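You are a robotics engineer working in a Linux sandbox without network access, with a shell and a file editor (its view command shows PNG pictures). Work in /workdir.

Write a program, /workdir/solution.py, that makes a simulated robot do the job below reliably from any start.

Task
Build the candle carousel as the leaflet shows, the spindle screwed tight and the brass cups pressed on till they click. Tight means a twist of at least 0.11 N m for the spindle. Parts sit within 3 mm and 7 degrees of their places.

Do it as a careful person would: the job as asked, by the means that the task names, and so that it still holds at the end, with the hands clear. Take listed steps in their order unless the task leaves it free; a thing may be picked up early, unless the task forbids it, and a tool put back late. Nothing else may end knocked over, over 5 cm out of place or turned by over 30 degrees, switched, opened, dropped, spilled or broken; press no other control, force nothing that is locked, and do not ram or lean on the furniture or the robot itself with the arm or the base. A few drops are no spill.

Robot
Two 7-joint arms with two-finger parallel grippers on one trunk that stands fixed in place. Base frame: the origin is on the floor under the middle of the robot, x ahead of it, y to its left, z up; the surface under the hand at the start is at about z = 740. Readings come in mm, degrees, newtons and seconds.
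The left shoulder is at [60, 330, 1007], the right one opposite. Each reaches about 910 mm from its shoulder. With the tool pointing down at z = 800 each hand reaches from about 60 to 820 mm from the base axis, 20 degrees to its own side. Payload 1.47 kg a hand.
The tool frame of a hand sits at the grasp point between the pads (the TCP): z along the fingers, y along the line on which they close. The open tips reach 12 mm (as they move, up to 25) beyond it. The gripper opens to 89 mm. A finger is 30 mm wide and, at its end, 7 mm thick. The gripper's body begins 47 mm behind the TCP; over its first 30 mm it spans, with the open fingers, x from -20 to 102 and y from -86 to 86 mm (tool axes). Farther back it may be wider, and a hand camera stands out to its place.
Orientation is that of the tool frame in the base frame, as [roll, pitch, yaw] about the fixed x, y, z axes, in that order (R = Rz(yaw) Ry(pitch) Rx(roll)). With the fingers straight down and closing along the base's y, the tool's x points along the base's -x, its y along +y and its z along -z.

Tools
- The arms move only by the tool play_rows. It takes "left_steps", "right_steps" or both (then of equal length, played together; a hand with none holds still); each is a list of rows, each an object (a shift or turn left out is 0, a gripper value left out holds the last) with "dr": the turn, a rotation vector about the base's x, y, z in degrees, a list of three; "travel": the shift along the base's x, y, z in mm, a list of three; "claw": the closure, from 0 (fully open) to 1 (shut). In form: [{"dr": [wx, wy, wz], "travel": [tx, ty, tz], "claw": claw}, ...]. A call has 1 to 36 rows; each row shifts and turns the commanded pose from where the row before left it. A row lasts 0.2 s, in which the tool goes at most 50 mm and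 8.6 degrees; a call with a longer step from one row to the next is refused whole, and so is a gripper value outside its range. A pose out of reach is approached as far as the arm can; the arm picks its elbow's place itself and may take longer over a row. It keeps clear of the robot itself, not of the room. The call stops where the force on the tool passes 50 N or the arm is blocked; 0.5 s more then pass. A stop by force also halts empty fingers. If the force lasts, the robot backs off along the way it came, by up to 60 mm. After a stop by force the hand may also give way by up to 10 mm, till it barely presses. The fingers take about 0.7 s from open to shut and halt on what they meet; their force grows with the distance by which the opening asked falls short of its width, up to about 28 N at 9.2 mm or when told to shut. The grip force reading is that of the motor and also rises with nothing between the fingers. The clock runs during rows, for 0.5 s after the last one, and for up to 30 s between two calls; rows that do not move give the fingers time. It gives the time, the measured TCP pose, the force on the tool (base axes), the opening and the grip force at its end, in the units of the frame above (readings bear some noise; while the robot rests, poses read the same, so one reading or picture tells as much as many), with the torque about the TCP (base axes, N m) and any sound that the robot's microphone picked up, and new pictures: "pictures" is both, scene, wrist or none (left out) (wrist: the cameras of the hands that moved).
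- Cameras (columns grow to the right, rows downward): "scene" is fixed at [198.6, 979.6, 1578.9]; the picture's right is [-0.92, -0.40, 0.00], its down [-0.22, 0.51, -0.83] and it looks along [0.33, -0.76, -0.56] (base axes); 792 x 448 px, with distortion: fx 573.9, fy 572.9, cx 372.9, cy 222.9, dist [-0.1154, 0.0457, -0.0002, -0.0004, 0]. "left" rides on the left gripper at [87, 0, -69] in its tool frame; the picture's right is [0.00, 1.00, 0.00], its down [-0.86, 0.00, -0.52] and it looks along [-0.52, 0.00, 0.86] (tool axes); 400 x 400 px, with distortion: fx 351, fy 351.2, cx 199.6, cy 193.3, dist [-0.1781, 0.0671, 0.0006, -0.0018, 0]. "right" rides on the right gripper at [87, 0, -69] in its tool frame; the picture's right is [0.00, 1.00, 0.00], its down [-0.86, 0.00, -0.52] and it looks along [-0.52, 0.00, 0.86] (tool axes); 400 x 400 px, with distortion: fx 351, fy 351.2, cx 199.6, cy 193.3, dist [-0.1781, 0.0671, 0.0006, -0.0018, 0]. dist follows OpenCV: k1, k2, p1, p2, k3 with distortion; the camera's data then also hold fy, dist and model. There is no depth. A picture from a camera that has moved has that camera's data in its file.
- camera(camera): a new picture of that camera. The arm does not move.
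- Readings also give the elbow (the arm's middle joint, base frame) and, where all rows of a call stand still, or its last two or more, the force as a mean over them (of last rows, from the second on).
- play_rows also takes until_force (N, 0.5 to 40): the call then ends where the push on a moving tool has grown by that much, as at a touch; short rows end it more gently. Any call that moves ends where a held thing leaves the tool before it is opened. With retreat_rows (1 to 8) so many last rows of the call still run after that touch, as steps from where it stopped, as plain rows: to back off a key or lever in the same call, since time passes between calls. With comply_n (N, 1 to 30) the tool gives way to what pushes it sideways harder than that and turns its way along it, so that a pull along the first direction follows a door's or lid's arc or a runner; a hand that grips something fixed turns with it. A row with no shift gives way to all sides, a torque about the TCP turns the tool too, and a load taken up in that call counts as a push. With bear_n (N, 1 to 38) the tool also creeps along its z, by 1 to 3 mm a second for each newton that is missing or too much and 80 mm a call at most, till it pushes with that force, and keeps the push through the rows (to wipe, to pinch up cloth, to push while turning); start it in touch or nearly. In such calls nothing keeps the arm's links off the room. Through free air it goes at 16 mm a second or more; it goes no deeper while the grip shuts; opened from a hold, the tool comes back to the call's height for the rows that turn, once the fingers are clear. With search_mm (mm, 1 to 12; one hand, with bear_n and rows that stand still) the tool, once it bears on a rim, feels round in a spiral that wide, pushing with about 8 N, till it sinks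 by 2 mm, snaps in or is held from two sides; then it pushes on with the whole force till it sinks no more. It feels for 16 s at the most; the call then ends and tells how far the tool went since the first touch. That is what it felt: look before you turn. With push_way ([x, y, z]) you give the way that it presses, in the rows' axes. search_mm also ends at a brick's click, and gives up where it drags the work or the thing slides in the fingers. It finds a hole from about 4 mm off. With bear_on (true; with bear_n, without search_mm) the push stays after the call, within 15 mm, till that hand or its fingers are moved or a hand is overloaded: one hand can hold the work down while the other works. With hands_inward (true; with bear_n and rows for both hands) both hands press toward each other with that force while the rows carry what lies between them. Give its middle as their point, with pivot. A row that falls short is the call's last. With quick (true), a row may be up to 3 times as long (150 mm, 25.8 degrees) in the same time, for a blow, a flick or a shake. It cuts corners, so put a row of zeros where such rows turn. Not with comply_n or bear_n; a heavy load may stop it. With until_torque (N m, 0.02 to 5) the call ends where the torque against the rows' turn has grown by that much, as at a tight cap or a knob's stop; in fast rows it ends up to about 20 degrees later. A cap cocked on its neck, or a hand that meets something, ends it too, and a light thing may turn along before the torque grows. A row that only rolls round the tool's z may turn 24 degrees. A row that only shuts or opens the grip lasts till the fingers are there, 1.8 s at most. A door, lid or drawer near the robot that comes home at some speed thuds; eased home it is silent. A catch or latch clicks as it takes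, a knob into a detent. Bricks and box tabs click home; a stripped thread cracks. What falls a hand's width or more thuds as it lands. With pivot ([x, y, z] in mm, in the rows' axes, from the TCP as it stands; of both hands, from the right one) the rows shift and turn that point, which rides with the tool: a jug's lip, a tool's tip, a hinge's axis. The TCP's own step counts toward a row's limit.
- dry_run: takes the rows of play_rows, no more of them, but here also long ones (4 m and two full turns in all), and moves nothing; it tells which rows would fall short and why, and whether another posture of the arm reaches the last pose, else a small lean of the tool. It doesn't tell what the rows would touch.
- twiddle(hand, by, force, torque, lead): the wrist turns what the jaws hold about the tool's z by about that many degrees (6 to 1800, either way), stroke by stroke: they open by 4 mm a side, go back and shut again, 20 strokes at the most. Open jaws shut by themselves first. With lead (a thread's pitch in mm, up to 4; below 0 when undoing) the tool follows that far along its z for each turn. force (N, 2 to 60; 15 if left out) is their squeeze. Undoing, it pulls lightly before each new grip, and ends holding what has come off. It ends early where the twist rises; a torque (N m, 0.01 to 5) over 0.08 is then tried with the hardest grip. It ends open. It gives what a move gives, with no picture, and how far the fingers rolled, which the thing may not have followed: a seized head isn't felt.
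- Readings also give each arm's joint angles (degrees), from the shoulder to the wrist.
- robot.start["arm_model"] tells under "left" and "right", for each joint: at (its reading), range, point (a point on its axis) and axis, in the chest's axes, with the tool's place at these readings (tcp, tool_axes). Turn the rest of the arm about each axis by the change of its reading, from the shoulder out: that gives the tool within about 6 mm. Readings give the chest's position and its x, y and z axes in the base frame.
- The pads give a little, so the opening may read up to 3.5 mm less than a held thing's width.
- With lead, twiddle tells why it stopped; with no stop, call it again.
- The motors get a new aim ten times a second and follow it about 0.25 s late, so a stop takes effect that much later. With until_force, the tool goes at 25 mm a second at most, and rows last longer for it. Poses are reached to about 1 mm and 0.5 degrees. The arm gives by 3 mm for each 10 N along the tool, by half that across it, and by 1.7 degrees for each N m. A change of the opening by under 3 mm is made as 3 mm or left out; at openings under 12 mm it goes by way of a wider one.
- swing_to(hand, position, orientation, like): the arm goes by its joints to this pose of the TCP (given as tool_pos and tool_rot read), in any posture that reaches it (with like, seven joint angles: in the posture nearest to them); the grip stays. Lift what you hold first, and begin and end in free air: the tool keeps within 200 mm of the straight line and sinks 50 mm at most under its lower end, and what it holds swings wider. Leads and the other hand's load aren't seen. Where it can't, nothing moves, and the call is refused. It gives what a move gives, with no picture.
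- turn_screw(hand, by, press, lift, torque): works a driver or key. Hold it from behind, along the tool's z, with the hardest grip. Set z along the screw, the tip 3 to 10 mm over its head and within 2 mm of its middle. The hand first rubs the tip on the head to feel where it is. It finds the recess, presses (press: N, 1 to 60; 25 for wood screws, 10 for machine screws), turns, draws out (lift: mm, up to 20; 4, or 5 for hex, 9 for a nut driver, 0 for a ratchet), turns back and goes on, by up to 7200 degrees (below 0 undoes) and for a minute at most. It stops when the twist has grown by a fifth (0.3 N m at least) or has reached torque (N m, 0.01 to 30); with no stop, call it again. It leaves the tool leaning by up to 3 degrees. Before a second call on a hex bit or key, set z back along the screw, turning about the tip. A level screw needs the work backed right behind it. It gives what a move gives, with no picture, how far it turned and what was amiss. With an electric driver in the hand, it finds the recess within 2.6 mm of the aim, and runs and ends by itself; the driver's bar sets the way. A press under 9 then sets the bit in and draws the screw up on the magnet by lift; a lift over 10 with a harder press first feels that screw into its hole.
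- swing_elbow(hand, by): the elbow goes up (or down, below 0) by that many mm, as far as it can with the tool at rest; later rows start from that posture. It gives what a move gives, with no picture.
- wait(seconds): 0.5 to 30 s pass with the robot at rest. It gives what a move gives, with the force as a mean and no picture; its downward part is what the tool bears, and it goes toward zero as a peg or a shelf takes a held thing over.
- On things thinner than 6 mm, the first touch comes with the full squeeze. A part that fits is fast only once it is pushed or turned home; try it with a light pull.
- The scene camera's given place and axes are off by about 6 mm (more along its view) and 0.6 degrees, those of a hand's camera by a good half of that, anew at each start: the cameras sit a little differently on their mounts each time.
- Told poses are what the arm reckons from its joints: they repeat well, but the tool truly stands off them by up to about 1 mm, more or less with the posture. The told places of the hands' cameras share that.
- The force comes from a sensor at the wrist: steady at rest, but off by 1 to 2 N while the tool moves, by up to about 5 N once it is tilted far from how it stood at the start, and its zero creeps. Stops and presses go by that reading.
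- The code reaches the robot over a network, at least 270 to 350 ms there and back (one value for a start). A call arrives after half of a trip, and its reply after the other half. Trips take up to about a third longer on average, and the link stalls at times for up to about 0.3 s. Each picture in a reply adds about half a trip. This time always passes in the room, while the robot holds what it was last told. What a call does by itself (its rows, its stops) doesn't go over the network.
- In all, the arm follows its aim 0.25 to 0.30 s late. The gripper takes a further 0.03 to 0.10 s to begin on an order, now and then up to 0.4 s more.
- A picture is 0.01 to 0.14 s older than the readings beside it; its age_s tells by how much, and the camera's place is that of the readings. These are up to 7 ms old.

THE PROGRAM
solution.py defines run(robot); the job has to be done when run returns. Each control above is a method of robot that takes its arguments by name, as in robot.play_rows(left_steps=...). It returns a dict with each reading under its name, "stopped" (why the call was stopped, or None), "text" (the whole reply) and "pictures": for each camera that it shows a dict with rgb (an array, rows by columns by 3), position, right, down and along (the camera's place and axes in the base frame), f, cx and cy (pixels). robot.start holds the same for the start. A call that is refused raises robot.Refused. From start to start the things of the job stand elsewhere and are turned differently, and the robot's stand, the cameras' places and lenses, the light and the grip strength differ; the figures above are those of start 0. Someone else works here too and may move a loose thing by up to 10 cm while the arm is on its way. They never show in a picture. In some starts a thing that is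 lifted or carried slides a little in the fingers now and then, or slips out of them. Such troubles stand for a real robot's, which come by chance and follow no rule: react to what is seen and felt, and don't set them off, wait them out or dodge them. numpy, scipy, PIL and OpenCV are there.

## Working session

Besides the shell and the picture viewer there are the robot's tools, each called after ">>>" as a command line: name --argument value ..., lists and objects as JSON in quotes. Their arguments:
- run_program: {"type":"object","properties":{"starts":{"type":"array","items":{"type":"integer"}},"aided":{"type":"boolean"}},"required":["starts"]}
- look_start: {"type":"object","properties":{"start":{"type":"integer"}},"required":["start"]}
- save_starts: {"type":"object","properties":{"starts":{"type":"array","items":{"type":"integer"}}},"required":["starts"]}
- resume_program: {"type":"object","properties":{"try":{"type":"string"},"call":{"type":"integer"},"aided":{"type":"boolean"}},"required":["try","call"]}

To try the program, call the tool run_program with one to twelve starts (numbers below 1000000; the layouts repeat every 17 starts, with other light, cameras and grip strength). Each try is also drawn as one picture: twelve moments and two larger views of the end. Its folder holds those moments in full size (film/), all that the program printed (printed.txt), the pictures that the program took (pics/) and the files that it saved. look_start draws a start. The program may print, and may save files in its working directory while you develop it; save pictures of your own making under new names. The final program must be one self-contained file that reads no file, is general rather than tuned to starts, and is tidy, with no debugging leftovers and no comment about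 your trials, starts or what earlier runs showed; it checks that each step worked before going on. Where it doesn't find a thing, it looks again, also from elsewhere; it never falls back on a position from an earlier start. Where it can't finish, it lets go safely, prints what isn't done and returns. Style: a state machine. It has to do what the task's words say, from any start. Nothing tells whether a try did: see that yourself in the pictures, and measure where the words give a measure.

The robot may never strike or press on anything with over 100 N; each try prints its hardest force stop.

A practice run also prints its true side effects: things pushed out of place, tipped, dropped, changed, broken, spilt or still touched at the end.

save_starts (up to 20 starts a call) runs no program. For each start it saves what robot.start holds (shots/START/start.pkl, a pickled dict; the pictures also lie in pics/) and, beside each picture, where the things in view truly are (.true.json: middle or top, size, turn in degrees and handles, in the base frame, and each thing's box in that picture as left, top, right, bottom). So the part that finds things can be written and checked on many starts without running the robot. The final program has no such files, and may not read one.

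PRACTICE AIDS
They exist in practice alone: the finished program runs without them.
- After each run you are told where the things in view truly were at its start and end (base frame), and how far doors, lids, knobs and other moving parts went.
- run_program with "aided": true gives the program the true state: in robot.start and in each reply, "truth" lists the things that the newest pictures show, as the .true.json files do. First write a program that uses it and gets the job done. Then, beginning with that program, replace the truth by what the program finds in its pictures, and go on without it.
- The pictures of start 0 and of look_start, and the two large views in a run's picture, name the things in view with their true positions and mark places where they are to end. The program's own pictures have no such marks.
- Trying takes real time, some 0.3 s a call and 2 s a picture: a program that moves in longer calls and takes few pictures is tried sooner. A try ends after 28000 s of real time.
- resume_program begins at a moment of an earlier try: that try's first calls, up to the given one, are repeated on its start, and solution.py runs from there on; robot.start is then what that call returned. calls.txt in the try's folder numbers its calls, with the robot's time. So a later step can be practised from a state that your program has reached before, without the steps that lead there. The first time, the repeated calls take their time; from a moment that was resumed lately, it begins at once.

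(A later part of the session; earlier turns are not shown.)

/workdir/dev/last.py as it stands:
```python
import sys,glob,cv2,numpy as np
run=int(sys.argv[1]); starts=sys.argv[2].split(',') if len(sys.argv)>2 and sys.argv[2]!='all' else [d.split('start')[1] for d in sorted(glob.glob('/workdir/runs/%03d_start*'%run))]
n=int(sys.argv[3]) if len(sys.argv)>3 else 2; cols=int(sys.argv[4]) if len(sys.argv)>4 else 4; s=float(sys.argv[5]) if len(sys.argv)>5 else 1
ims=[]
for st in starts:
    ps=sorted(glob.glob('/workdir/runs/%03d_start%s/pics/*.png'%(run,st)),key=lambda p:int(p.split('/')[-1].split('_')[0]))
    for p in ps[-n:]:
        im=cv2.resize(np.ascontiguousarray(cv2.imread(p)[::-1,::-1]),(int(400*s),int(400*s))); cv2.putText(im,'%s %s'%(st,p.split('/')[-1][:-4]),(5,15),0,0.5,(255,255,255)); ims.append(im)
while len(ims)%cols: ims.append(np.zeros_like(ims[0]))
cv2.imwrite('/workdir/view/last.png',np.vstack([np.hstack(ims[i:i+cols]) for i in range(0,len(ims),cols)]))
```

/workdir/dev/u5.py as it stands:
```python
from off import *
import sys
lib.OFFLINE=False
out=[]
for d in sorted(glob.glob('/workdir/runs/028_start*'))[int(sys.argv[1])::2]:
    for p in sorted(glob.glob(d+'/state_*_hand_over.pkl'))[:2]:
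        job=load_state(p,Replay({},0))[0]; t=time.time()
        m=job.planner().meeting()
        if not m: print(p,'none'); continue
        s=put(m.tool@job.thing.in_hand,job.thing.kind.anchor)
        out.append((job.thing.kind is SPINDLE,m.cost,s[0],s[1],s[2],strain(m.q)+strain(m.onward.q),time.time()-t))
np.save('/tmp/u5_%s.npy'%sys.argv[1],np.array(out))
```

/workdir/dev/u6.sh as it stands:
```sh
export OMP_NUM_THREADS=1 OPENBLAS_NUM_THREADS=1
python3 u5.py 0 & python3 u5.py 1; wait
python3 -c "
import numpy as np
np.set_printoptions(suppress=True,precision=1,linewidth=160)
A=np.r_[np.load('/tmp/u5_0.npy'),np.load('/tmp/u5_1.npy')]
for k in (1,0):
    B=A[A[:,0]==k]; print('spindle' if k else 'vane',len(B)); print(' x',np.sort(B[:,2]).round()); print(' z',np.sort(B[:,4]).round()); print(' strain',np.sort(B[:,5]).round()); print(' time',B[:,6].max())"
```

```bash
cd /workdir/dev; sed -i "s#runs/028_start\*#runs/02[578]_start*#; s#hand_over.pkl'))\[:2\]#hand_over.pkl'))#" u5.py; sed -i "s#np.sort(B\[:,2\]).round()#np.percentile(B[:,2],[0,10,50,90,100])#; s#np.sort(B\[:,4\]).round()#np.percentile(B[:,4],[0,10,50,90,100])#; s#np.sort(B\[:,5\]).round()#np.percentile(B[:,5],[0,10,50,90,100])#" u6.sh; timeout 560 bash u6.sh; grep -c "== put_down" /workdir/runs/02[578]_start*/dbg.txt | grep -v ":0"
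```

```text
/workdir/runs/027_start113/state_0770_hand_over.pkl none
/workdir/runs/027_start113/state_0900_hand_over.pkl none
/workdir/runs/028_start125/state_0727_hand_over.pkl none
/workdir/runs/028_start133/state_0656_hand_over.pkl none
/workdir/runs/025_start106/state_0344_hand_over.pkl none
/workdir/runs/025_start106/state_0437_hand_over.pkl none
/workdir/runs/025_start108/state_0746_hand_over.pkl none
/workdir/runs/025_start110/state_0613_hand_over.pkl none
/workdir/runs/028_start124/state_0613_hand_over.pkl none
/workdir/runs/028_start128/state_0930_hand_over.pkl none
/workdir/runs/028_start130/state_0697_hand_over.pkl none
/workdir/runs/028_start130/state_0860_hand_over.pkl none
spindle 38
 x [343.5 375.2 482.7 629.9 656. ]
 z [884.7 901.5 938.6 959.  973.7]
 strain [ 5.4  6.5 10.4 11.8 18.7]
 time 1.8780739307403564
vane 183
 x [329.6 450.5 549.1 622.3 645.3]
 z [ 853.   886.2  950.8  995.4 1017.4]
 strain [ 5.3  8.5 11.7 15.  27.8]
 time 4.398977518081665
/workdir/runs/025_start106/dbg.txt:2
/workdir/runs/025_start108/dbg.txt:1
/workdir/runs/025_start110/dbg.txt:1
/workdir/runs/027_start113/dbg.txt:2
/workdir/runs/028_start124/dbg.txt:1
/workdir/runs/028_start125/dbg.txt:1
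/workdir/runs/028_start128/dbg.txt:1
/workdir/runs/028_start130/dbg.txt:2
/workdir/runs/028_start133/dbg.txt:1
```

```bash
cd /workdir/dev; cat build.sh; ./build.sh final; python3 lint.py ../solution.py; cd ..; python3 -m py_compile solution.py && echo compiled; grep -nE "dbg|open\(|pickle|truth|aided|imwrite|np\.load|np\.save|__import__|\brun [0-9]|start [0-9]" solution.py; echo "--- comments"; grep -nE "^\s*#|  # " solution.py | cut -c1-150; echo '--- head'; sed -n 1,42p solution.py
```

```text
#!/bin/bash
# build.sh [final | resume-state-file] [extra.py]
cd /workdir/dev
python3 - "$@" <<'P'
import sys,re
parts=['m0_head','m1a_solid','m1b_parts','m2_view','m2b_fit','m3_arm','m4_cell','m5_plan','m5b_eyes','m6_job']
src='\n\n\n'.join(open(p+'.py').read().strip('\n') for p in parts)+'\n'
dev=src+'\n\n'+open('x_dev.py').read()
open('lib.py','w').write(dev+'\nOFFLINE = True\n')
a=sys.argv[1:]
if a and a[0]=='final': out=re.sub(r'(?m)^ *dbg(_state)?\(.*\n','',src)
else:
    out=dev
    if a and a[0]!='-': out+='\nRESUME = %r\n'%a[0]
    if len(a)>1: out+=open(a[1]).read()
compile(out,'solution','exec')
open('../solution.py','w').write(out)
print(len(out.split('\n')),'lines')
P
2598 lines
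compiled
--- comments
14:# ---------------------------------------------------------------- geometry
105:# ---------------------------------------------------------------- shapes of the parts and of the hand
420:# ---------------------------------------------------------------- the workplace, measured from the candle rack
448:# ---------------------------------------------------------------- pictures
607:# ---------------------------------------------------------------- fitting shapes to pictures
914:# ---------------------------------------------------------------- the arms
924:# Each link as capsules in its own frame: link, one end, other end, radius.
1175:# ---------------------------------------------------------------- the robot among the things
1406:# ---------------------------------------------------------------- choosing grasps and viewpoints
1723:# ---------------------------------------------------------------- finding and measuring things
2055:# ---------------------------------------------------------------- the job, as a state machine
2136:    # ---- getting to know the workplace
2179:    # ---- fetching a part
2343:    # ---- mounting it
2453:    # ---- screwing the spindle down
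2504:    # ---- checking the work, and getting out of trouble
--- head
"""Builds the candle carousel: base, spindle, cups, candles, hub and six vanes, in the leaflet's order."""
import contextlib
import copy
import heapq
import itertools
import math

import cv2
import numpy as np
from scipy.sparse.csgraph import dijkstra
from scipy.spatial import ConvexHull, cKDTree
from scipy.spatial.transform import Rotation

# ---------------------------------------------------------------- geometry

EX, EY, EZ = np.eye(3)
TABLE = 740.0
HANDS = ("left", "right")
OTHER = {"left": "right", "right": "left"}


def norm(v, axis=-1):
    return np.linalg.norm(v, axis=axis)


def unit(v):
    v = np.asarray(v, float)
    return v / np.maximum(norm(v), 1e-9)[..., None]


def turn(vector):
    """Rotation matrix of a rotation vector in degrees."""
    return Rotation.from_rotvec(np.asarray(vector, float), degrees=True).as_matrix()


def turn_of(matrix):
    return Rotation.from_matrix(matrix).as_rotvec(degrees=True)


def rot_about(axis, degrees):
    a, i, j = np.radians(degrees), (axis + 1) % 3, (axis + 2) % 3
    R = np.zeros(np.shape(a) + (3, 3))
```

```bash
cd /workdir/dev; cp ../solution.py sol_final_029.py; md5sum ../solution.py
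```

```text
c1dffa4d0d9d3101a01c2738ba5e4bb2  ../solution.py
```

>>> run_program --starts '[136,137,138,139,140,141,142,143,144,145,146,147]'

```text
start 136: the program ran to its end; ended at 1868 s after 910 calls; force stops 0; side effects: none; picture: runs/029_start136/film.png
truly, at the start (base frame, mm): carousel base middle [587.0, 17.0, 756.0], turned -89.0 degrees; beeswax candle middle [610.0, 295.0, 777.0], turned -90.0 degrees; beeswax candle middle [610.0, 245.0, 777.0], turned -90.0 degrees; beeswax candle middle [610.0, 195.0, 777.0], turned -90.0 degrees; rotor hub middle [476.0, -269.0, 772.0], turned -162.0 degrees; rotor vane middle [412.0, 49.0, 750.0], turned 97.0 degrees; rotor vane middle [418.0, -67.0, 750.0], turned 106.0 degrees; rotor vane middle [591.0, -140.0, 750.0], turned -179.0 degrees; rotor vane middle [576.0, -381.0, 750.0], turned 108.0 degrees; rotor vane middle [783.0, -262.0, 763.0], turned -164.0 degrees; rotor vane middle [698.0, -320.0, 767.0], turned -180.0 degrees; candle cup middle [498.0, -165.0, 752.0], turned -30.0 degrees; candle cup middle [659.0, 269.0, 752.0], turned -128.0 degrees; candle cup middle [729.0, 274.0, 752.0], turned 19.0 degrees; spindle middle [704.0, 254.0, 754.0], turned 98.0 degrees; wick pin middle [691.0, 441.0, 823.0], turned -90.0 degrees
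truly, at the end (base frame, mm): carousel base middle [369.0, 205.0, 756.0], turned -137.0 degrees; beeswax candle middle [316.0, 193.0, 804.0], turned 83.0 degrees; beeswax candle middle [386.0, 258.0, 804.0], turned 72.0 degrees; beeswax candle middle [407.0, 165.0, 804.0], turned 67.0 degrees; rotor hub middle [370.0, 205.0, 962.0], turned -110.0 degrees; rotor vane middle [414.0, 153.0, 978.0], turned -50.0 degrees; rotor vane middle [393.0, 270.0, 978.0], turned 70.0 degrees; rotor vane middle [302.0, 193.0, 978.0], turned -170.0 degrees; rotor vane middle [346.0, 140.0, 978.0], turned -110.0 degrees; rotor vane middle [438.0, 217.0, 978.0], turned 10.0 degrees; rotor vane middle [325.0, 258.0, 978.0], turned 130.0 degrees; candle cup middle [316.0, 193.0, 774.0], turned 79.0 degrees; candle cup middle [407.0, 165.0, 774.0], turned -162.0 degrees; candle cup middle [386.0, 258.0, 774.0], turned -63.0 degrees; spindle middle [369.0, 205.0, 857.0], turned -14.0 degrees
The carousel is built.

start 137: the program ran to its end; ended at 2250 s after 1121 calls; force stops 0; side effects: none; picture: runs/029_start137/film.png
truly, at the start (base frame, mm): carousel base middle [597.0, 7.0, 756.0], turned -89.0 degrees; beeswax candle middle [610.0, 295.0, 777.0], turned -90.0 degrees; beeswax candle middle [610.0, 245.0, 777.0], turned -90.0 degrees; beeswax candle middle [610.0, 195.0, 777.0], turned -90.0 degrees; rotor hub middle [391.0, 59.0, 772.0], turned 180.0 degrees; rotor vane middle [410.0, -44.0, 750.0], turned 109.0 degrees; rotor vane middle [887.0, -256.0, 750.0], turned -89.0 degrees; rotor vane middle [695.0, -367.0, 750.0], turned 142.0 degrees; rotor vane middle [524.0, -387.0, 750.0], turned -111.0 degrees; rotor vane middle [679.0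, -194.0, 749.0], turned -121.0 degrees; rotor vane middle [475.0, -169.0, 750.0], turned -151.0 degrees; candle cup middle [727.0, 34.0, 752.0], turned 139.0 degrees; candle cup middle [488.0, 154.0, 752.0], turned 100.0 degrees; candle cup middle [554.0, 226.0, 752.0], turned -140.0 degrees; spindle middle [722.0, 177.0, 754.0], turned -50.0 degrees; spacer middle [500.0, 575.0, 750.0], turned -90.0 degrees
truly, at the end (base frame, mm): carousel base middle [373.0, 206.0, 756.0], turned 4.0 degrees; beeswax candle middle [327.0, 176.0, 804.0], turned 10.0 degrees; beeswax candle middle [370.0, 261.0, 804.0], turned 121.0 degrees; beeswax candle middle [422.0, 181.0, 804.0], turned 59.0 degrees; rotor hub middle [373.0, 207.0, 962.0], turned 180.0 degrees; rotor vane middle [406.0, 147.0, 978.0], turned -60.0 degrees; rotor vane middle [338.0, 267.0, 978.0], turned 120.0 degrees; rotor vane middle [338.0, 147.0, 978.0], turned -120.0 degrees; rotor vane middle [442.0, 207.0, 978.0], turned 0.0 degrees; rotor vane middle [304.0, 207.0, 978.0], turned 180.0 degrees; rotor vane middle [407.0, 267.0, 978.0], turned 60.0 degrees; candle cup middle [327.0, 176.0, 774.0], turned -87.0 degrees; candle cup middle [422.0, 182.0, 774.0], turned 146.0 degrees; candle cup middle [370.0, 261.0, 774.0], turned 123.0 degrees; spindle middle [373.0, 206.0, 857.0], turned 25.0 degrees
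mount: the vane doesn't go home
aim: the vane doesn't come to rest over its seat
put_down: the left hand falls short of its aim
put_down: the left hand falls short of its aim
put_down: the left hand falls short of its aim
The carousel is built.

start 138: the program ran to its end; ended at 1816 s after 907 calls; force stops 0; side effects: none; picture: runs/029_start138/film.png
truly, at the start (base frame, mm): carousel base middle [623.0, -38.0, 756.0], turned -91.0 degrees; beeswax candle middle [660.0, 195.0, 777.0], turned -90.0 degrees; beeswax candle middle [660.0, 145.0, 777.0], turned -90.0 degrees; beeswax candle middle [660.0, 95.0, 777.0], turned -90.0 degrees; rotor hub middle [607.0, -302.0, 772.0], turned 164.0 degrees; rotor vane middle [748.0, -170.0, 767.0], turned -180.0 degrees; rotor vane middle [508.0, -138.0, 750.0], turned 61.0 degrees; rotor vane middle [731.0, -293.0, 750.0], turned 84.0 degrees; rotor vane middle [885.0, -340.0, 750.0], turned 3.0 degrees; rotor vane middle [597.0, -443.0, 750.0], turned 178.0 degrees; rotor vane middle [738.0, -426.0, 750.0], turned 59.0 degrees; candle cup middle [727.0, 130.0, 752.0], turned 141.0 degrees; candle cup middle [485.0, 199.0, 752.0], turned 13.0 degrees; candle cup middle [485.0, 81.0, 752.0], turned 34.0 degrees; spindle middle [769.0, -92.0, 754.0], turned -106.0 degrees; wick pin middle [741.0, 341.0, 823.0], turned -90.0 degrees
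truly, at the end (base frame, mm): carousel base middle [374.0, 104.0, 756.0], turned 20.0 degrees; beeswax candle middle [356.0, 157.0, 804.0], turned -163.0 degrees; beeswax candle middle [339.0, 62.0, 804.0], turned -4.0 degrees; beeswax candle middle [429.0, 94.0, 804.0], turned 28.0 degrees; rotor hub middle [374.0, 105.0, 962.0], turned -142.0 degrees; rotor vane middle [438.0, 79.0, 979.0], turned -22.0 degrees; rotor vane middle [319.0, 62.0, 977.0], turned -142.0 degrees; rotor vane middle [364.0, 173.0, 977.0], turned 98.0 degrees; rotor vane middle [310.0, 131.0, 977.0], turned 158.0 degrees; rotor vane middle [428.0, 148.0, 978.0], turned 38.0 degrees; rotor vane middle [383.0, 36.0, 978.0], turned -82.0 degrees; candle cup middle [356.0, 156.0, 774.0], turned 78.0 degrees; candle cup middle [339.0, 63.0, 774.0], turned -78.0 degrees; candle cup middle [428.0, 95.0, 774.0], turned 33.0 degrees; spindle middle [374.0, 104.0, 857.0], turned 19.0 degrees
The carousel is built.

start 139: the program ran to its end; ended at 1964 s after 976 calls; force stops 0; side effects: none; picture: runs/029_start139/film.png
truly, at the start (base frame, mm): carousel base middle [596.0, 54.0, 756.0], turned -84.0 degrees; beeswax candle middle [610.0, 295.0, 777.0], turned -90.0 degrees; beeswax candle middle [610.0, 245.0, 777.0], turned -90.0 degrees; beeswax candle middle [610.0, 195.0, 777.0], turned -90.0 degrees; rotor hub middle [507.0, -150.0, 772.0], turned 42.0 degrees; rotor vane middle [767.0, -51.0, 750.0], turned -92.0 degrees; rotor vane middle [696.0, 248.0, 750.0], turned 63.0 degrees; rotor vane middle [632.0, -138.0, 750.0], turned -147.0 degrees; rotor vane middle [680.0, -270.0, 750.0], turned 52.0 degrees; rotor vane middle [591.0, -302.0, 750.0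], turned -45.0 degrees; rotor vane middle [858.0, -365.0, 750.0], turned 16.0 degrees; candle cup middle [731.0, 362.0, 752.0], turned 55.0 degrees; candle cup middle [503.0, 221.0, 752.0], turned -152.0 degrees; candle cup middle [575.0, 409.0, 752.0], turned -101.0 degrees; spindle middle [359.0, 178.0, 754.0], turned 21.0 degrees; wick pin middle [691.0, 441.0, 823.0], turned -90.0 degrees
truly, at the end (base frame, mm): carousel base middle [412.0, 32.0, 756.0], turned 173.0 degrees; beeswax candle middle [368.0, 65.0, 804.0], turned -73.0 degrees; beeswax candle middle [463.0, 53.0, 804.0], turned 60.0 degrees; beeswax candle middle [405.0, -23.0, 804.0], turned -51.0 degrees; rotor hub middle [411.0, 32.0, 962.0], turned 59.0 degrees; rotor vane middle [445.0, -29.0, 977.0], turned -61.0 degrees; rotor vane middle [480.0, 30.0, 978.0], turned -1.0 degrees; rotor vane middle [378.0, 92.0, 978.0], turned 119.0 degrees; rotor vane middle [376.0, -28.0, 977.0], turned -121.0 degrees; rotor vane middle [342.0, 32.0, 978.0], turned 179.0 degrees; rotor vane middle [447.0, 90.0, 978.0], turned 58.0 degrees; candle cup middle [368.0, 65.0, 774.0], turned -37.0 degrees; candle cup middle [462.0, 53.0, 774.0], turned 152.0 degrees; candle cup middle [405.0, -23.0, 774.0], turned 19.0 degrees; spindle middle [412.0, 32.0, 857.0], turned 83.0 degrees
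The carousel is built.

start 140: the program ran to its end; ended at 1912 s after 969 calls; force stops 0; side effects: none; picture: runs/029_start140/film.png
truly, at the start (base frame, mm): carousel base middle [474.0, 55.0, 756.0], turned -179.0 degrees; beeswax candle middle [610.0, 295.0, 777.0], turned -90.0 degrees; beeswax candle middle [610.0, 245.0, 777.0], turned -90.0 degrees; beeswax candle middle [610.0, 195.0, 777.0], turned -90.0 degrees; rotor hub middle [398.0, -203.0, 772.0], turned -104.0 degrees; rotor vane middle [497.0, -108.0, 750.0], turned -145.0 degrees; rotor vane middle [702.0, -42.0, 750.0], turned 18.0 degrees; rotor vane middle [548.0, -209.0, 750.0], turned -5.0 degrees; rotor vane middle [586.0, -355.0, 750.0], turned 112.0 degrees; rotor vane middle [679.0, -287.0, 750.0], turned 54.0 degrees; rotor vane middle [816.0, -217.0, 750.0], turned -106.0 degrees; candle cup middle [538.0, 415.0, 752.0], turned -125.0 degrees; candle cup middle [647.0, 92.0, 752.0], turned 108.0 degrees; candle cup middle [787.0, 353.0, 752.0], turned -54.0 degrees; spindle middle [711.0, 227.0, 754.0], turned 58.0 degrees; spacer middle [500.0, 575.0, 750.0], turned -90.0 degrees
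truly, at the end (base frame, mm): carousel base middle [395.0, 106.0, 756.0], turned -61.0 degrees; beeswax candle middle [348.0, 134.0, 804.0], turned -142.0 degrees; beeswax candle middle [444.0, 132.0, 804.0], turned 61.0 degrees; beeswax candle middle [394.0, 50.0, 804.0], turned -42.0 degrees; rotor hub middle [395.0, 105.0, 962.0], turned -103.0 degrees; rotor vane middle [380.0, 38.0, 977.0], turned -103.0 degrees; rotor vane middle [461.0, 125.0, 978.0], turned 18.0 degrees; rotor vane middle [344.0, 152.0, 978.0], turned 137.0 degrees; rotor vane middle [409.0, 172.0, 978.0], turned 77.0 degrees; rotor vane middle [446.0, 58.0, 978.0], turned -43.0 degrees; rotor vane middle [329.0, 84.0, 977.0], turned -163.0 degrees; candle cup middle [443.0, 132.0, 774.0], turned 16.0 degrees; candle cup middle [394.0, 51.0, 774.0], turned -159.0 degrees; candle cup middle [348.0, 134.0, 774.0], turned -144.0 degrees; spindle middle [395.0, 106.0, 857.0], turned -158.0 degrees
The carousel is built.

start 141: the program ran to its end; ended at 1879 s after 932 calls; force stops 0; side effects: none; picture: runs/029_start141/film.png
truly, at the start (base frame, mm): carousel base middle [399.0, -34.0, 756.0], turned 15.0 degrees; beeswax candle middle [610.0, 295.0, 777.0], turned -90.0 degrees; beeswax candle middle [610.0, 245.0, 777.0], turned -90.0 degrees; beeswax candle middle [610.0, 195.0, 777.0], turned -90.0 degrees; rotor hub middle [439.0, -241.0, 772.0], turned 65.0 degrees; rotor vane middle [725.0, -37.0, 750.0], turned -17.0 degrees; rotor vane middle [810.0, -305.0, 750.0], turned -63.0 degrees; rotor vane middle [568.0, -4.0, 750.0], turned -161.0 degrees; rotor vane middle [698.0, -220.0, 767.0], turned -180.0 degrees; rotor vane middle [698.0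, -270.0, 767.0], turned -180.0 degrees; rotor vane middle [608.0, -374.0, 750.0], turned -99.0 degrees; candle cup middle [657.0, 184.0, 752.0], turned 9.0 degrees; candle cup middle [313.0, 275.0, 752.0], turned 132.0 degrees; candle cup middle [733.0, 135.0, 752.0], turned 133.0 degrees; spindle middle [611.0, 378.0, 754.0], turned 124.0 degrees; wick pin middle [691.0, 558.0, 823.0], turned -90.0 degrees
truly, at the end (base frame, mm): carousel base middle [387.0, 121.0, 756.0], turned -117.0 degrees; beeswax candle middle [341.0, 91.0, 804.0], turned 27.0 degrees; beeswax candle middle [384.0, 176.0, 804.0], turned 153.0 degrees; beeswax candle middle [436.0, 95.0, 804.0], turned 23.0 degrees; rotor hub middle [388.0, 121.0, 962.0], turned 116.0 degrees; rotor vane middle [349.0, 64.0, 978.0], turned -124.0 degrees; rotor vane middle [426.0, 179.0, 978.0], turned 56.0 degrees; rotor vane middle [456.0, 117.0, 978.0], turned -4.0 degrees; rotor vane middle [357.0, 183.0, 978.0], turned 116.0 degrees; rotor vane middle [319.0, 126.0, 978.0], turned 176.0 degrees; rotor vane middle [418.0, 60.0, 978.0], turned -64.0 degrees; candle cup middle [436.0, 96.0, 774.0], turned -144.0 degrees; candle cup middle [341.0, 92.0, 774.0], turned 79.0 degrees; candle cup middle [385.0, 176.0, 774.0], turned 10.0 degrees; spindle middle [387.0, 121.0, 857.0], turned -100.0 degrees
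hand_over: the spindle has slipped out of the fingers
The carousel is built.

start 142: the program ran to its end; ended at 2016 s after 946 calls; force stops 0; side effects: none; picture: runs/029_start142/film.png
truly, at the start (base frame, mm): carousel base middle [502.0, -72.0, 756.0], turned 75.0 degrees; beeswax candle middle [610.0, 195.0, 777.0], turned -90.0 degrees; beeswax candle middle [610.0, 145.0, 777.0], turned -90.0 degrees; beeswax candle middle [610.0, 95.0, 777.0], turned -90.0 degrees; rotor hub middle [557.0, -278.0, 772.0], turned -169.0 degrees; rotor vane middle [698.0, -170.0, 767.0], turned -180.0 degrees; rotor vane middle [686.0, -99.0, 750.0], turned 141.0 degrees; rotor vane middle [710.0, -292.0, 759.0], turned -46.0 degrees; rotor vane middle [443.0, -286.0, 750.0], turned 102.0 degrees; rotor vane middle [921.0, -285.0, 750.0], turned 58.0 degrees; rotor vane middle [740.0, -515.0, 750.0], turned -90.0 degrees; candle cup middle [693.0, 199.0, 752.0], turned 30.0 degrees; candle cup middle [624.0, 287.0, 752.0], turned 173.0 degrees; candle cup middle [694.0, 56.0, 752.0], turned -33.0 degrees; spindle middle [484.0, 201.0, 754.0], turned 45.0 degrees; wick pin middle [691.0, 341.0, 823.0], turned -90.0 degrees
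truly, at the end (base frame, mm): carousel base middle [412.0, -10.0, 756.0], turned -1.0 degrees; beeswax candle middle [459.0, -39.0, 804.0], turned 6.0 degrees; beeswax candle middle [413.0, 44.0, 804.0], turned 158.0 degrees; beeswax candle middle [363.0, -37.0, 804.0], turned -94.0 degrees; rotor hub middle [412.0, -10.0, 962.0], turned -143.0 degrees; rotor vane middle [357.0, -52.0, 978.0], turned -143.0 degrees; rotor vane middle [476.0, -37.0, 978.0], turned -23.0 degrees; rotor vane middle [467.0, 31.0, 978.0], turned 37.0 degrees; rotor vane middle [404.0, 58.0, 978.0], turned 97.0 degrees; rotor vane middle [421.0, -79.0, 978.0], turned -83.0 degrees; rotor vane middle [349.0, 16.0, 978.0], turned 157.0 degrees; candle cup middle [459.0, -39.0, 774.0], turned 120.0 degrees; candle cup middle [413.0, 44.0, 774.0], turned 134.0 degrees; candle cup middle [364.0, -37.0, 774.0], turned -28.0 degrees; spindle middle [412.0, -10.0, 857.0], turned -9.0 degrees
put_down: the vane has slipped out of the fingers
The carousel is built.

start 143: the program ran to its end; ended at 2079 s after 987 calls; force stops 0; side effects: none; picture: runs/029_start143/film.png
truly, at the start (base frame, mm): carousel base middle [657.0, -4.0, 756.0], turned -90.0 degrees; beeswax candle middle [660.0, 245.0, 777.0], turned -90.0 degrees; beeswax candle middle [660.0, 195.0, 777.0], turned -90.0 degrees; beeswax candle middle [660.0, 145.0, 777.0], turned -90.0 degrees; rotor hub middle [459.0, -190.0, 772.0], turned -6.0 degrees; rotor vane middle [810.0, -74.0, 750.0], turned -91.0 degrees; rotor vane middle [748.0, -170.0, 767.0], turned -180.0 degrees; rotor vane middle [830.0, -343.0, 750.0], turned -99.0 degrees; rotor vane middle [690.0, -453.0, 750.0], turned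 133.0 degrees; rotor vane middle [730.0, -346.0, 750.0], turned 72.0 degrees; rotor vane middle [648.0, -249.0, 750.0], turned 51.0 degrees; candle cup middle [494.0, 70.0, 752.0], turned 72.0 degrees; candle cup middle [403.0, 259.0, 752.0], turned -82.0 degrees; candle cup middle [761.0, 123.0, 752.0], turned 57.0 degrees; spindle middle [699.0, 213.0, 754.0], turned -94.0 degrees; wick pin middle [741.0, 391.0, 823.0], turned -90.0 degrees
truly, at the end (base frame, mm): carousel base middle [384.0, -12.0, 756.0], turned 21.0 degrees; beeswax candle middle [365.0, 40.0, 804.0], turned 108.0 degrees; beeswax candle middle [439.0, -20.0, 804.0], turned 27.0 degrees; beeswax candle middle [350.0, -55.0, 804.0], turned -79.0 degrees; rotor hub middle [384.0, -12.0, 962.0], turned 15.0 degrees; rotor vane middle [433.0, -61.0, 978.0], turned -45.0 degrees; rotor vane middle [366.0, -79.0, 978.0], turned -105.0 degrees; rotor vane middle [318.0, -30.0, 978.0], turned -165.0 degrees; rotor vane middle [402.0, 55.0, 978.0], turned 75.0 degrees; rotor vane middle [336.0, 37.0, 978.0], turned 135.0 degrees; rotor vane middle [451.0, 5.0, 978.0], turned 15.0 degrees; candle cup middle [350.0, -54.0, 774.0], turned 107.0 degrees; candle cup middle [439.0, -20.0, 774.0], turned -73.0 degrees; candle cup middle [364.0, 40.0, 774.0], turned -65.0 degrees; spindle middle [384.0, -12.0, 857.0], turned -146.0 degrees
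pick: the right hand shut to 0 mm on a width of 6 mm
bring: the spindle has slipped out of the fingers
pick: the right hand shut to 0 mm on a width of 19.8 mm
The carousel is built.

start 144: the program ran to its end; ended at 1849 s after 902 calls; force stops 0; side effects: none; picture: runs/029_start144/film.png
truly, at the start (base frame, mm): carousel base middle [576.0, -54.0, 756.0], turned -92.0 degrees; beeswax candle middle [610.0, 195.0, 777.0], turned -90.0 degrees; beeswax candle middle [610.0, 145.0, 777.0], turned -90.0 degrees; beeswax candle middle [610.0, 95.0, 777.0], turned -90.0 degrees; rotor hub middle [355.0, -282.0, 772.0], turned 139.0 degrees; rotor vane middle [698.0, -170.0, 767.0], turned -180.0 degrees; rotor vane middle [408.0, -108.0, 750.0], turned -156.0 degrees; rotor vane middle [542.0, -425.0, 750.0], turned -44.0 degrees; rotor vane middle [807.0, -403.0, 750.0], turned -67.0 degrees; rotor vane middle [698.0, -370.0, 767.0], turned -180.0 degrees; rotor vane middle [633.0, -478.0, 750.0], turned -103.0 degrees; candle cup middle [736.0, -39.0, 752.0], turned 178.0 degrees; candle cup middle [532.0, 269.0, 752.0], turned -124.0 degrees; candle cup middle [337.0, 89.0, 752.0], turned 75.0 degrees; spindle middle [717.0, 183.0, 754.0], turned -49.0 degrees; wick pin middle [691.0, 341.0, 823.0], turned -90.0 degrees
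truly, at the end (base frame, mm): carousel base middle [454.0, 124.0, 756.0], turned 171.0 degrees; beeswax candle middle [411.0, 158.0, 804.0], turned -138.0 degrees; beeswax candle middle [506.0, 143.0, 804.0], turned -160.0 degrees; beeswax candle middle [445.0, 69.0, 804.0], turned 90.0 degrees; rotor hub middle [454.0, 124.0, 962.0], turned 44.0 degrees; rotor vane middle [470.0, 57.0, 978.0], turned -76.0 degrees; rotor vane middle [387.0, 143.0, 978.0], turned 164.0 degrees; rotor vane middle [404.0, 76.0, 978.0], turned -136.0 degrees; rotor vane middle [520.0, 106.0, 978.0], turned -16.0 degrees; rotor vane middle [503.0, 173.0, 978.0], turned 44.0 degrees; rotor vane middle [436.0, 191.0, 977.0], turned 104.0 degrees; candle cup middle [411.0, 159.0, 774.0], turned 166.0 degrees; candle cup middle [505.0, 143.0, 774.0], turned 158.0 degrees; candle cup middle [445.0, 69.0, 774.0], turned 58.0 degrees; spindle middle [454.0, 124.0, 857.0], turned 69.0 degrees
The carousel is built.

start 145: the program ran to its end; ended at 1960 s after 978 calls; force stops 0; side effects: none; picture: runs/029_start145/film.png
truly, at the start (base frame, mm): carousel base middle [617.0, -44.0, 756.0], turned -78.0 degrees; beeswax candle middle [610.0, 245.0, 777.0], turned -90.0 degrees; beeswax candle middle [610.0, 195.0, 777.0], turned -90.0 degrees; beeswax candle middle [610.0, 145.0, 777.0], turned -90.0 degrees; rotor hub middle [410.0, -197.0, 772.0], turned -7.0 degrees; rotor vane middle [701.0, 198.0, 750.0], turned 17.0 degrees; rotor vane middle [782.0, -227.0, 765.0], turned 149.0 degrees; rotor vane middle [620.0, -199.0, 750.0], turned 135.0 degrees; rotor vane middle [604.0, -330.0, 750.0], turned -34.0 degrees; rotor vane middle [851.0, -324.0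, 750.0], turned -96.0 degrees; rotor vane middle [573.0, -428.0, 750.0], turned 126.0 degrees; candle cup middle [531.0, -189.0, 752.0], turned -85.0 degrees; candle cup middle [448.0, -18.0, 752.0], turned 168.0 degrees; candle cup middle [479.0, 181.0, 752.0], turned -159.0 degrees; spindle middle [546.0, 344.0, 754.0], turned -162.0 degrees; wick pin middle [691.0, 391.0, 823.0], turned -90.0 degrees
truly, at the end (base frame, mm): carousel base middle [381.0, 89.0, 756.0], turned -151.0 degrees; beeswax candle middle [326.0, 90.0, 804.0], turned -85.0 degrees; beeswax candle middle [410.0, 136.0, 804.0], turned 110.0 degrees; beeswax candle middle [407.0, 41.0, 804.0], turned -1.0 degrees; rotor hub middle [381.0, 89.0, 962.0], turned 22.0 degrees; rotor vane middle [435.0, 47.0, 978.0], turned -38.0 degrees; rotor vane middle [372.0, 21.0, 978.0], turned -98.0 degrees; rotor vane middle [391.0, 158.0, 978.0], turned 82.0 degrees; rotor vane middle [317.0, 63.0, 978.0], turned -158.0 degrees; rotor vane middle [327.0, 131.0, 978.0], turned 142.0 degrees; rotor vane middle [445.0, 115.0, 978.0], turned 22.0 degrees; candle cup middle [326.0, 91.0, 774.0], turned -77.0 degrees; candle cup middle [407.0, 41.0, 774.0], turned -177.0 degrees; candle cup middle [410.0, 136.0, 774.0], turned 141.0 degrees; spindle middle [381.0, 89.0, 857.0], turned 107.0 degrees
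pick: the base has slipped out of the fingers
pick: the cup has slipped out of the fingers
The carousel is built.

start 146: the program ran to its end; ended at 2008 s after 978 calls; force stops 0; side effects: none; picture: runs/029_start146/film.png
truly, at the start (base frame, mm): carousel base middle [574.0, -137.0, 756.0], turned 169.0 degrees; beeswax candle middle [660.0, 195.0, 777.0], turned -90.0 degrees; beeswax candle middle [660.0, 145.0, 777.0], turned -90.0 degrees; beeswax candle middle [660.0, 95.0, 777.0], turned -90.0 degrees; rotor hub middle [457.0, -336.0, 772.0], turned -172.0 degrees; rotor vane middle [748.0, -170.0, 767.0], turned -180.0 degrees; rotor vane middle [748.0, -220.0, 767.0], turned -180.0 degrees; rotor vane middle [656.0, -543.0, 750.0], turned -38.0 degrees; rotor vane middle [712.0, -295.0, 750.0], turned 9.0 degrees; rotor vane middle [594.0, -402.0, 750.0], turned -126.0 degrees; rotor vane middle [718.0, -447.0, 750.0], turned -93.0 degrees; candle cup middle [756.0, -74.0, 752.0], turned -74.0 degrees; candle cup middle [569.0, 14.0, 752.0], turned 176.0 degrees; candle cup middle [762.0, 9.0, 752.0], turned 123.0 degrees; spindle middle [522.0, 279.0, 754.0], turned 113.0 degrees; spacer middle [550.0, 475.0, 750.0], turned -90.0 degrees
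truly, at the end (base frame, mm): carousel base middle [398.0, -39.0, 756.0], turned -78.0 degrees; beeswax candle middle [452.0, -27.0, 804.0], turned 107.0 degrees; beeswax candle middle [381.0, -91.0, 804.0], turned -54.0 degrees; beeswax candle middle [362.0, 2.0, 804.0], turned -111.0 degrees; rotor hub middle [398.0, -39.0, 962.0], turned -130.0 degrees; rotor vane middle [374.0, 26.0, 977.0], turned 110.0 degrees; rotor vane middle [352.0, -91.0, 977.0], turned -130.0 degrees; rotor vane middle [442.0, 14.0, 978.0], turned 50.0 degrees; rotor vane middle [465.0, -51.0, 979.0], turned -11.0 degrees; rotor vane middle [420.0, -104.0, 978.0], turned -70.0 degrees; rotor vane middle [330.0, -26.0, 977.0], turned 170.0 degrees; candle cup middle [362.0, 2.0, 774.0], turned -82.0 degrees; candle cup middle [381.0, -91.0, 774.0], turned -145.0 degrees; candle cup middle [452.0, -28.0, 774.0], turned -88.0 degrees; spindle middle [398.0, -39.0, 857.0], turned 85.0 degrees
pick: the right hand shut to 0 mm on a width of 23 mm
bring: the vane has slipped out of the fingers
hand_over: the vane has slipped out of the fingers
hand_over: the vane has slipped out of the fingers
The carousel is built.

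start 147: the program ran to its end; ended at 2076 s after 1012 calls; force stops 0; side effects: none; picture: runs/029_start147/film.png
truly, at the start (base frame, mm): carousel base middle [574.0, -35.0, 756.0], turned 0.0 degrees; beeswax candle middle [610.0, 245.0, 777.0], turned -90.0 degrees; beeswax candle middle [610.0, 195.0, 777.0], turned -90.0 degrees; beeswax candle middle [610.0, 145.0, 777.0], turned -90.0 degrees; rotor hub middle [526.0, -361.0, 772.0], turned 135.0 degrees; rotor vane middle [454.0, -205.0, 750.0], turned -153.0 degrees; rotor vane middle [698.0, -170.0, 767.0], turned -180.0 degrees; rotor vane middle [715.0, -230.0, 758.0], turned -23.0 degrees; rotor vane middle [694.0, -400.0, 750.0], turned 58.0 degrees; rotor vane middle [698.0, -320.0, 767.0], turned -180.0 degrees; rotor vane middle [592.0, -226.0, 750.0], turned 16.0 degrees; candle cup middle [721.0, 126.0, 752.0], turned -105.0 degrees; candle cup middle [382.0, 36.0, 752.0], turned 71.0 degrees; candle cup middle [687.0, 305.0, 752.0], turned 136.0 degrees; spindle middle [544.0, 251.0, 754.0], turned -86.0 degrees; wick pin middle [691.0, 391.0, 823.0], turned -90.0 degrees
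truly, at the end (base frame, mm): carousel base middle [514.0, 35.0, 756.0], turned -83.0 degrees; beeswax candle middle [569.0, 41.0, 804.0], turned 167.0 degrees; beeswax candle middle [493.0, -16.0, 804.0], turned -80.0 degrees; beeswax candle middle [481.0, 79.0, 804.0], turned -103.0 degrees; rotor hub middle [514.0, 35.0, 962.0], turned -176.0 degrees; rotor vane middle [583.0, 40.0, 978.0], turned 4.0 degrees; rotor vane middle [475.0, 92.0, 978.0], turned 124.0 degrees; rotor vane middle [445.0, 30.0, 978.0], turned -176.0 degrees; rotor vane middle [544.0, 97.0, 978.0], turned 64.0 degrees; rotor vane middle [553.0, -22.0, 978.0], turned -56.0 degrees; rotor vane middle [484.0, -27.0, 978.0], turned -116.0 degrees; candle cup middle [569.0, 42.0, 774.0], turned 162.0 degrees; candle cup middle [481.0, 79.0, 774.0], turned 103.0 degrees; candle cup middle [493.0, -15.0, 774.0], turned 174.0 degrees; spindle middle [514.0, 35.0, 857.0], turned -8.0 degrees
hand_over: the vane has slipped out of the fingers
The carousel is built.
```

```bash
cd /workdir/dev; md5sum ../solution.py; ls /workdir/runs/029_start137 ; sed -n '1,2p;200,203p' /workdir/runs/029_start137/calls.txt | cut -c1-260; grep -iE "leant|snap|click|crack|thud|stopped" /workdir/runs/029_start137/calls.txt | cut -c1-150 | head -8; python3 last.py 29 all 1 4 0.9
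```

```text
c1dffa4d0d9d3101a01c2738ba5e4bb2  ../solution.py
calls.txt
film
film.png
pics
printed.txt
solution.py
1 9.3 s play_rows
2 12.4 s swing_to
200 579.6 s camera
201 582.7 s swing_to
202 583.0 s camera
203 589.8 s swing_to
```

View /workdir/view/last.png

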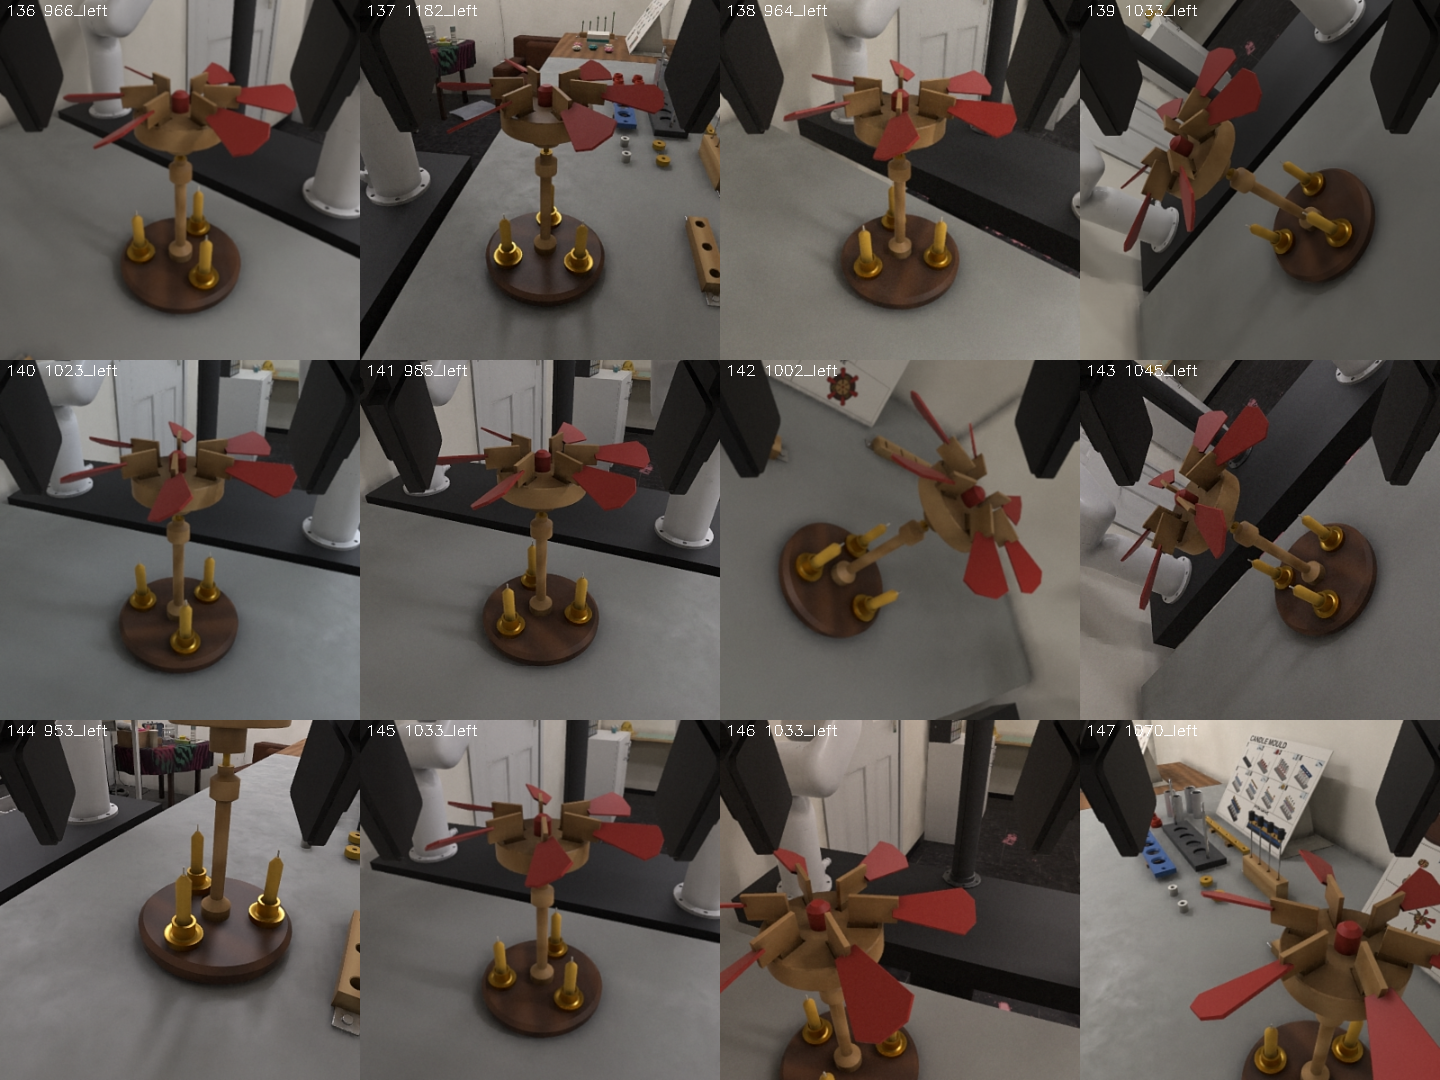

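```bash
cd /workdir/runs/029_start137; python3 - <<'E'
L=[l.split() for l in open('calls.txt')]
s=''.join({'play_rows':'p','swing_to':'s','camera':'C','twiddle':'T'}.get(l[3],'?') for l in L)
for i in range(560,len(s),80): print(i+1,L[i][1],s[i:i+80])
E
ls pics | grep png | tail -95 | tr '\n' ' ' | sed 's/.png//g; s/_left/l/g; s/_right/r/g'; echo; cat pics/$(ls pics | grep json | tail -1) | tr -d ' \n' | cut -c1-300
```

```text
561 1244.4 CCsssssCCpppCCpppppppppppppCCssCsCpsspCppppppsssCspCpsssCppppppsssssspCCpppppCCp
641 1393.7 ppppppppppppCCssCssCpspCpppppppssCspCpssCpppppsssssspCCpppppCCppppCCppppCCpppppp
721 1520.5 pppppppCCssCssCpspCppppppssCssspCpsCpppppsssspCCppppCCpppppppppppCCsssCsCpspCppp
801 1669.1 pppssCsspCpsCpppppppsssspCCpppppCCppppppppppppppCCsssCsCpsspCpppppppssssCspCpssC
881 1813.5 pppppppssssspCCpppppCCpppppCCpppppCCppppCCpppppppppppppppppssCsCsssssCCppCCppCCp
961 1952.4 CCpppppCCpppppppssCsCssspppppppssssCsCsspppppppssssCssCsspppppppsssCsCssppppsssp
1041 2105.1 CsCpspCppppppsCsCpsssCppppppsssssssppspCCpppCCpppppppppCCssspsCpppppppspCsCsss
499l 503l 515r 516l 532l 533r 538l 540l 543l 556r 557l 566l 567r 573l 575l 582r 594r 596l 599l 613r 614l 620r 621l 626l 627r 641l 642r 645r 647r 652r 663r 666l 671l 685r 686l 692l 693r 708l 709r 712r 715r 719r 729r 732l 736l 750r 751l 757l 758r 763l 764r 769l 770r 784l 785r 788r 791r 796r 805r 810l 813l 824r 825l 830l 831r 844l 845r 849r 851r 855r 864r 868l 871l 884r 885l 892l 893r 908l 909r 913r 915r 920r 934r 937l 941l 956r 957l 963l 964r 970l 971r 977l 978r 983l 984r 
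{"position":[480.3,1.3,1091.2],"right":[-0.8638,-0.5039,-0.0001],"down":[-0.1887,0.3235,0.9272],"along":[-0.4672,0.8009,-0.3746],"f":351.0,"cx":199.6,"cy":193.3,"fy":351.2,"dist":[-0.1781,0.0671,0.0006,-0.0018,0],"model":"radial","age_s":0.028}
```

```bash
cd /workdir/runs/029_start137; python3 - <<'E'
import glob,cv2,json,numpy as np,os
P=sorted(glob.glob('pics/*.png'),key=lambda p:int(os.path.basename(p).split('_')[0]))
P=[p for p in P if 937<=int(os.path.basename(p).split('_')[0])<=1135]
ims=[]
for p in P:
    im=cv2.resize(cv2.imread(p)[::-1,::-1].copy(),None,fx=.5,fy=.5); cv2.putText(im,os.path.basename(p)[:-4],(3,12),0,0.45,(255,255,255)); ims.append(im)
while len(ims)%8: ims.append(np.zeros_like(ims[0]))
cv2.imwrite('/workdir/view/a.png',np.vstack([np.hstack(ims[i:i+8]) for i in range(0,len(ims),8)])); print(len(P))
E
sed -n '982,992p' calls.txt | tr '\n' ';'; echo; ls film | tr '\n' ' '
```

```text
38
982 1985.5 s swing_to;983 1987.6 s swing_to;984 1989.4 s swing_to;985 1991.0 s play_rows;986 1992.0 s play_rows;987 1993.1 s play_rows;988 1994.3 s play_rows;989 1995.5 s play_rows;990 1996.5 s play_rows;991 1999.5 s play_rows;992 2001.0 s swing_to;
00_0s.png 01_53s.png 02_105s.png 03_195s.png 04_301s.png 05_572s.png 06_788s.png 07_1076s.png 08_1330s.png 09_1636s.png 10_1909s.png 11_2250s.png 
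```

View /workdir/view/a.png

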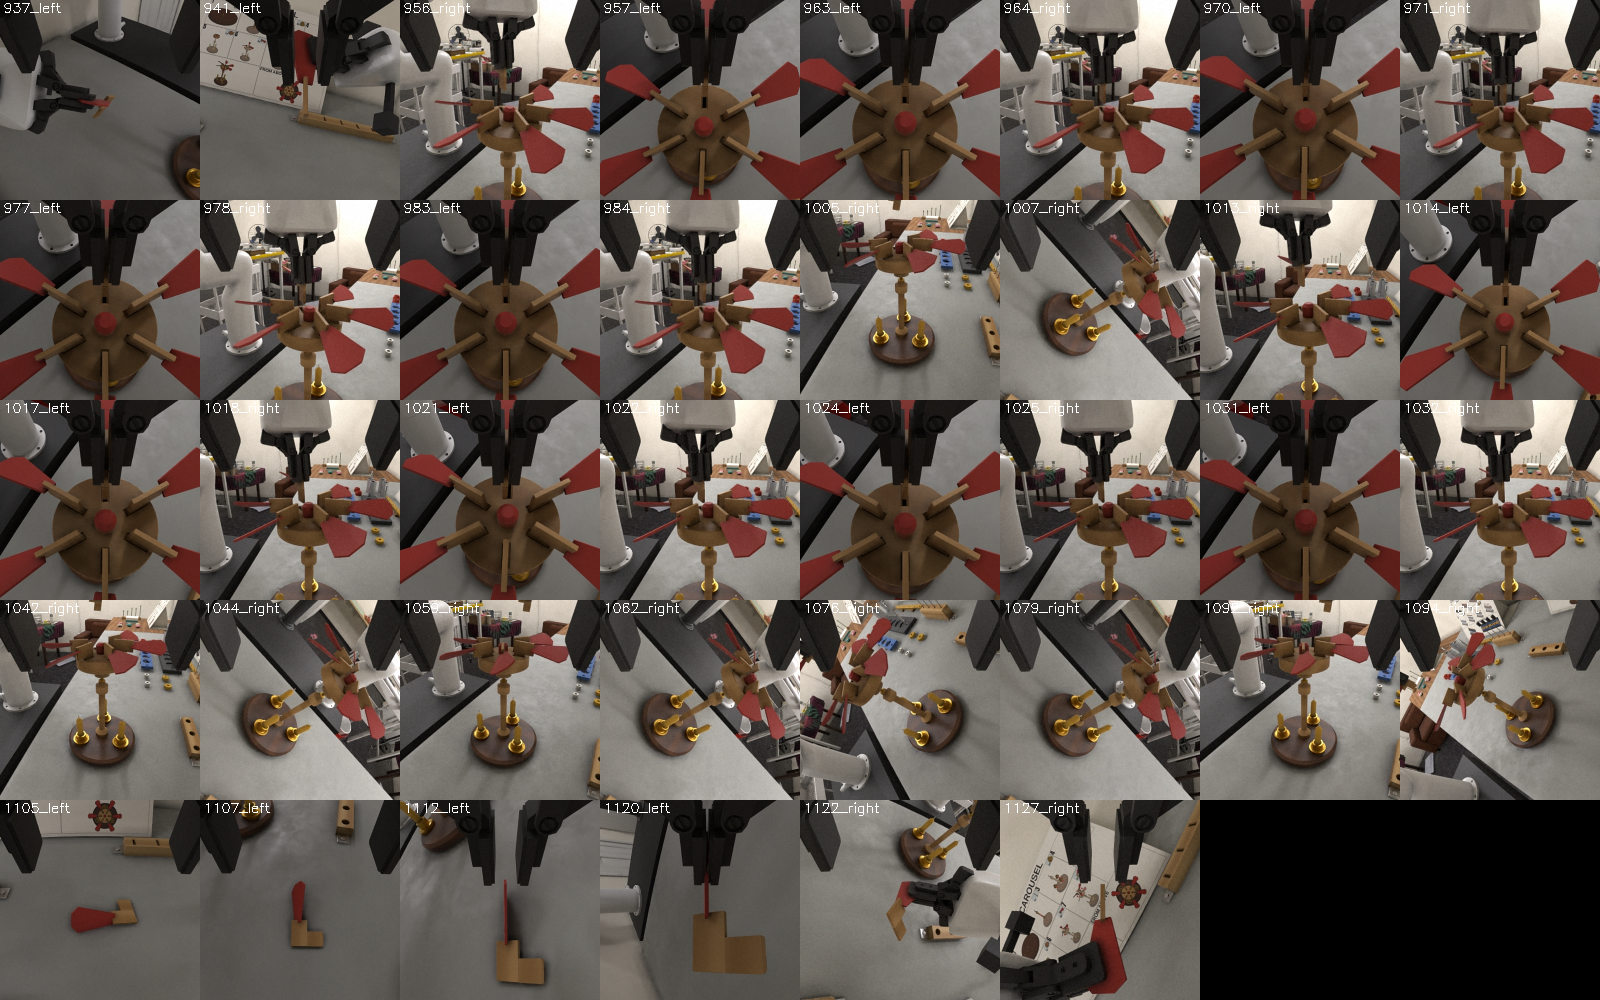

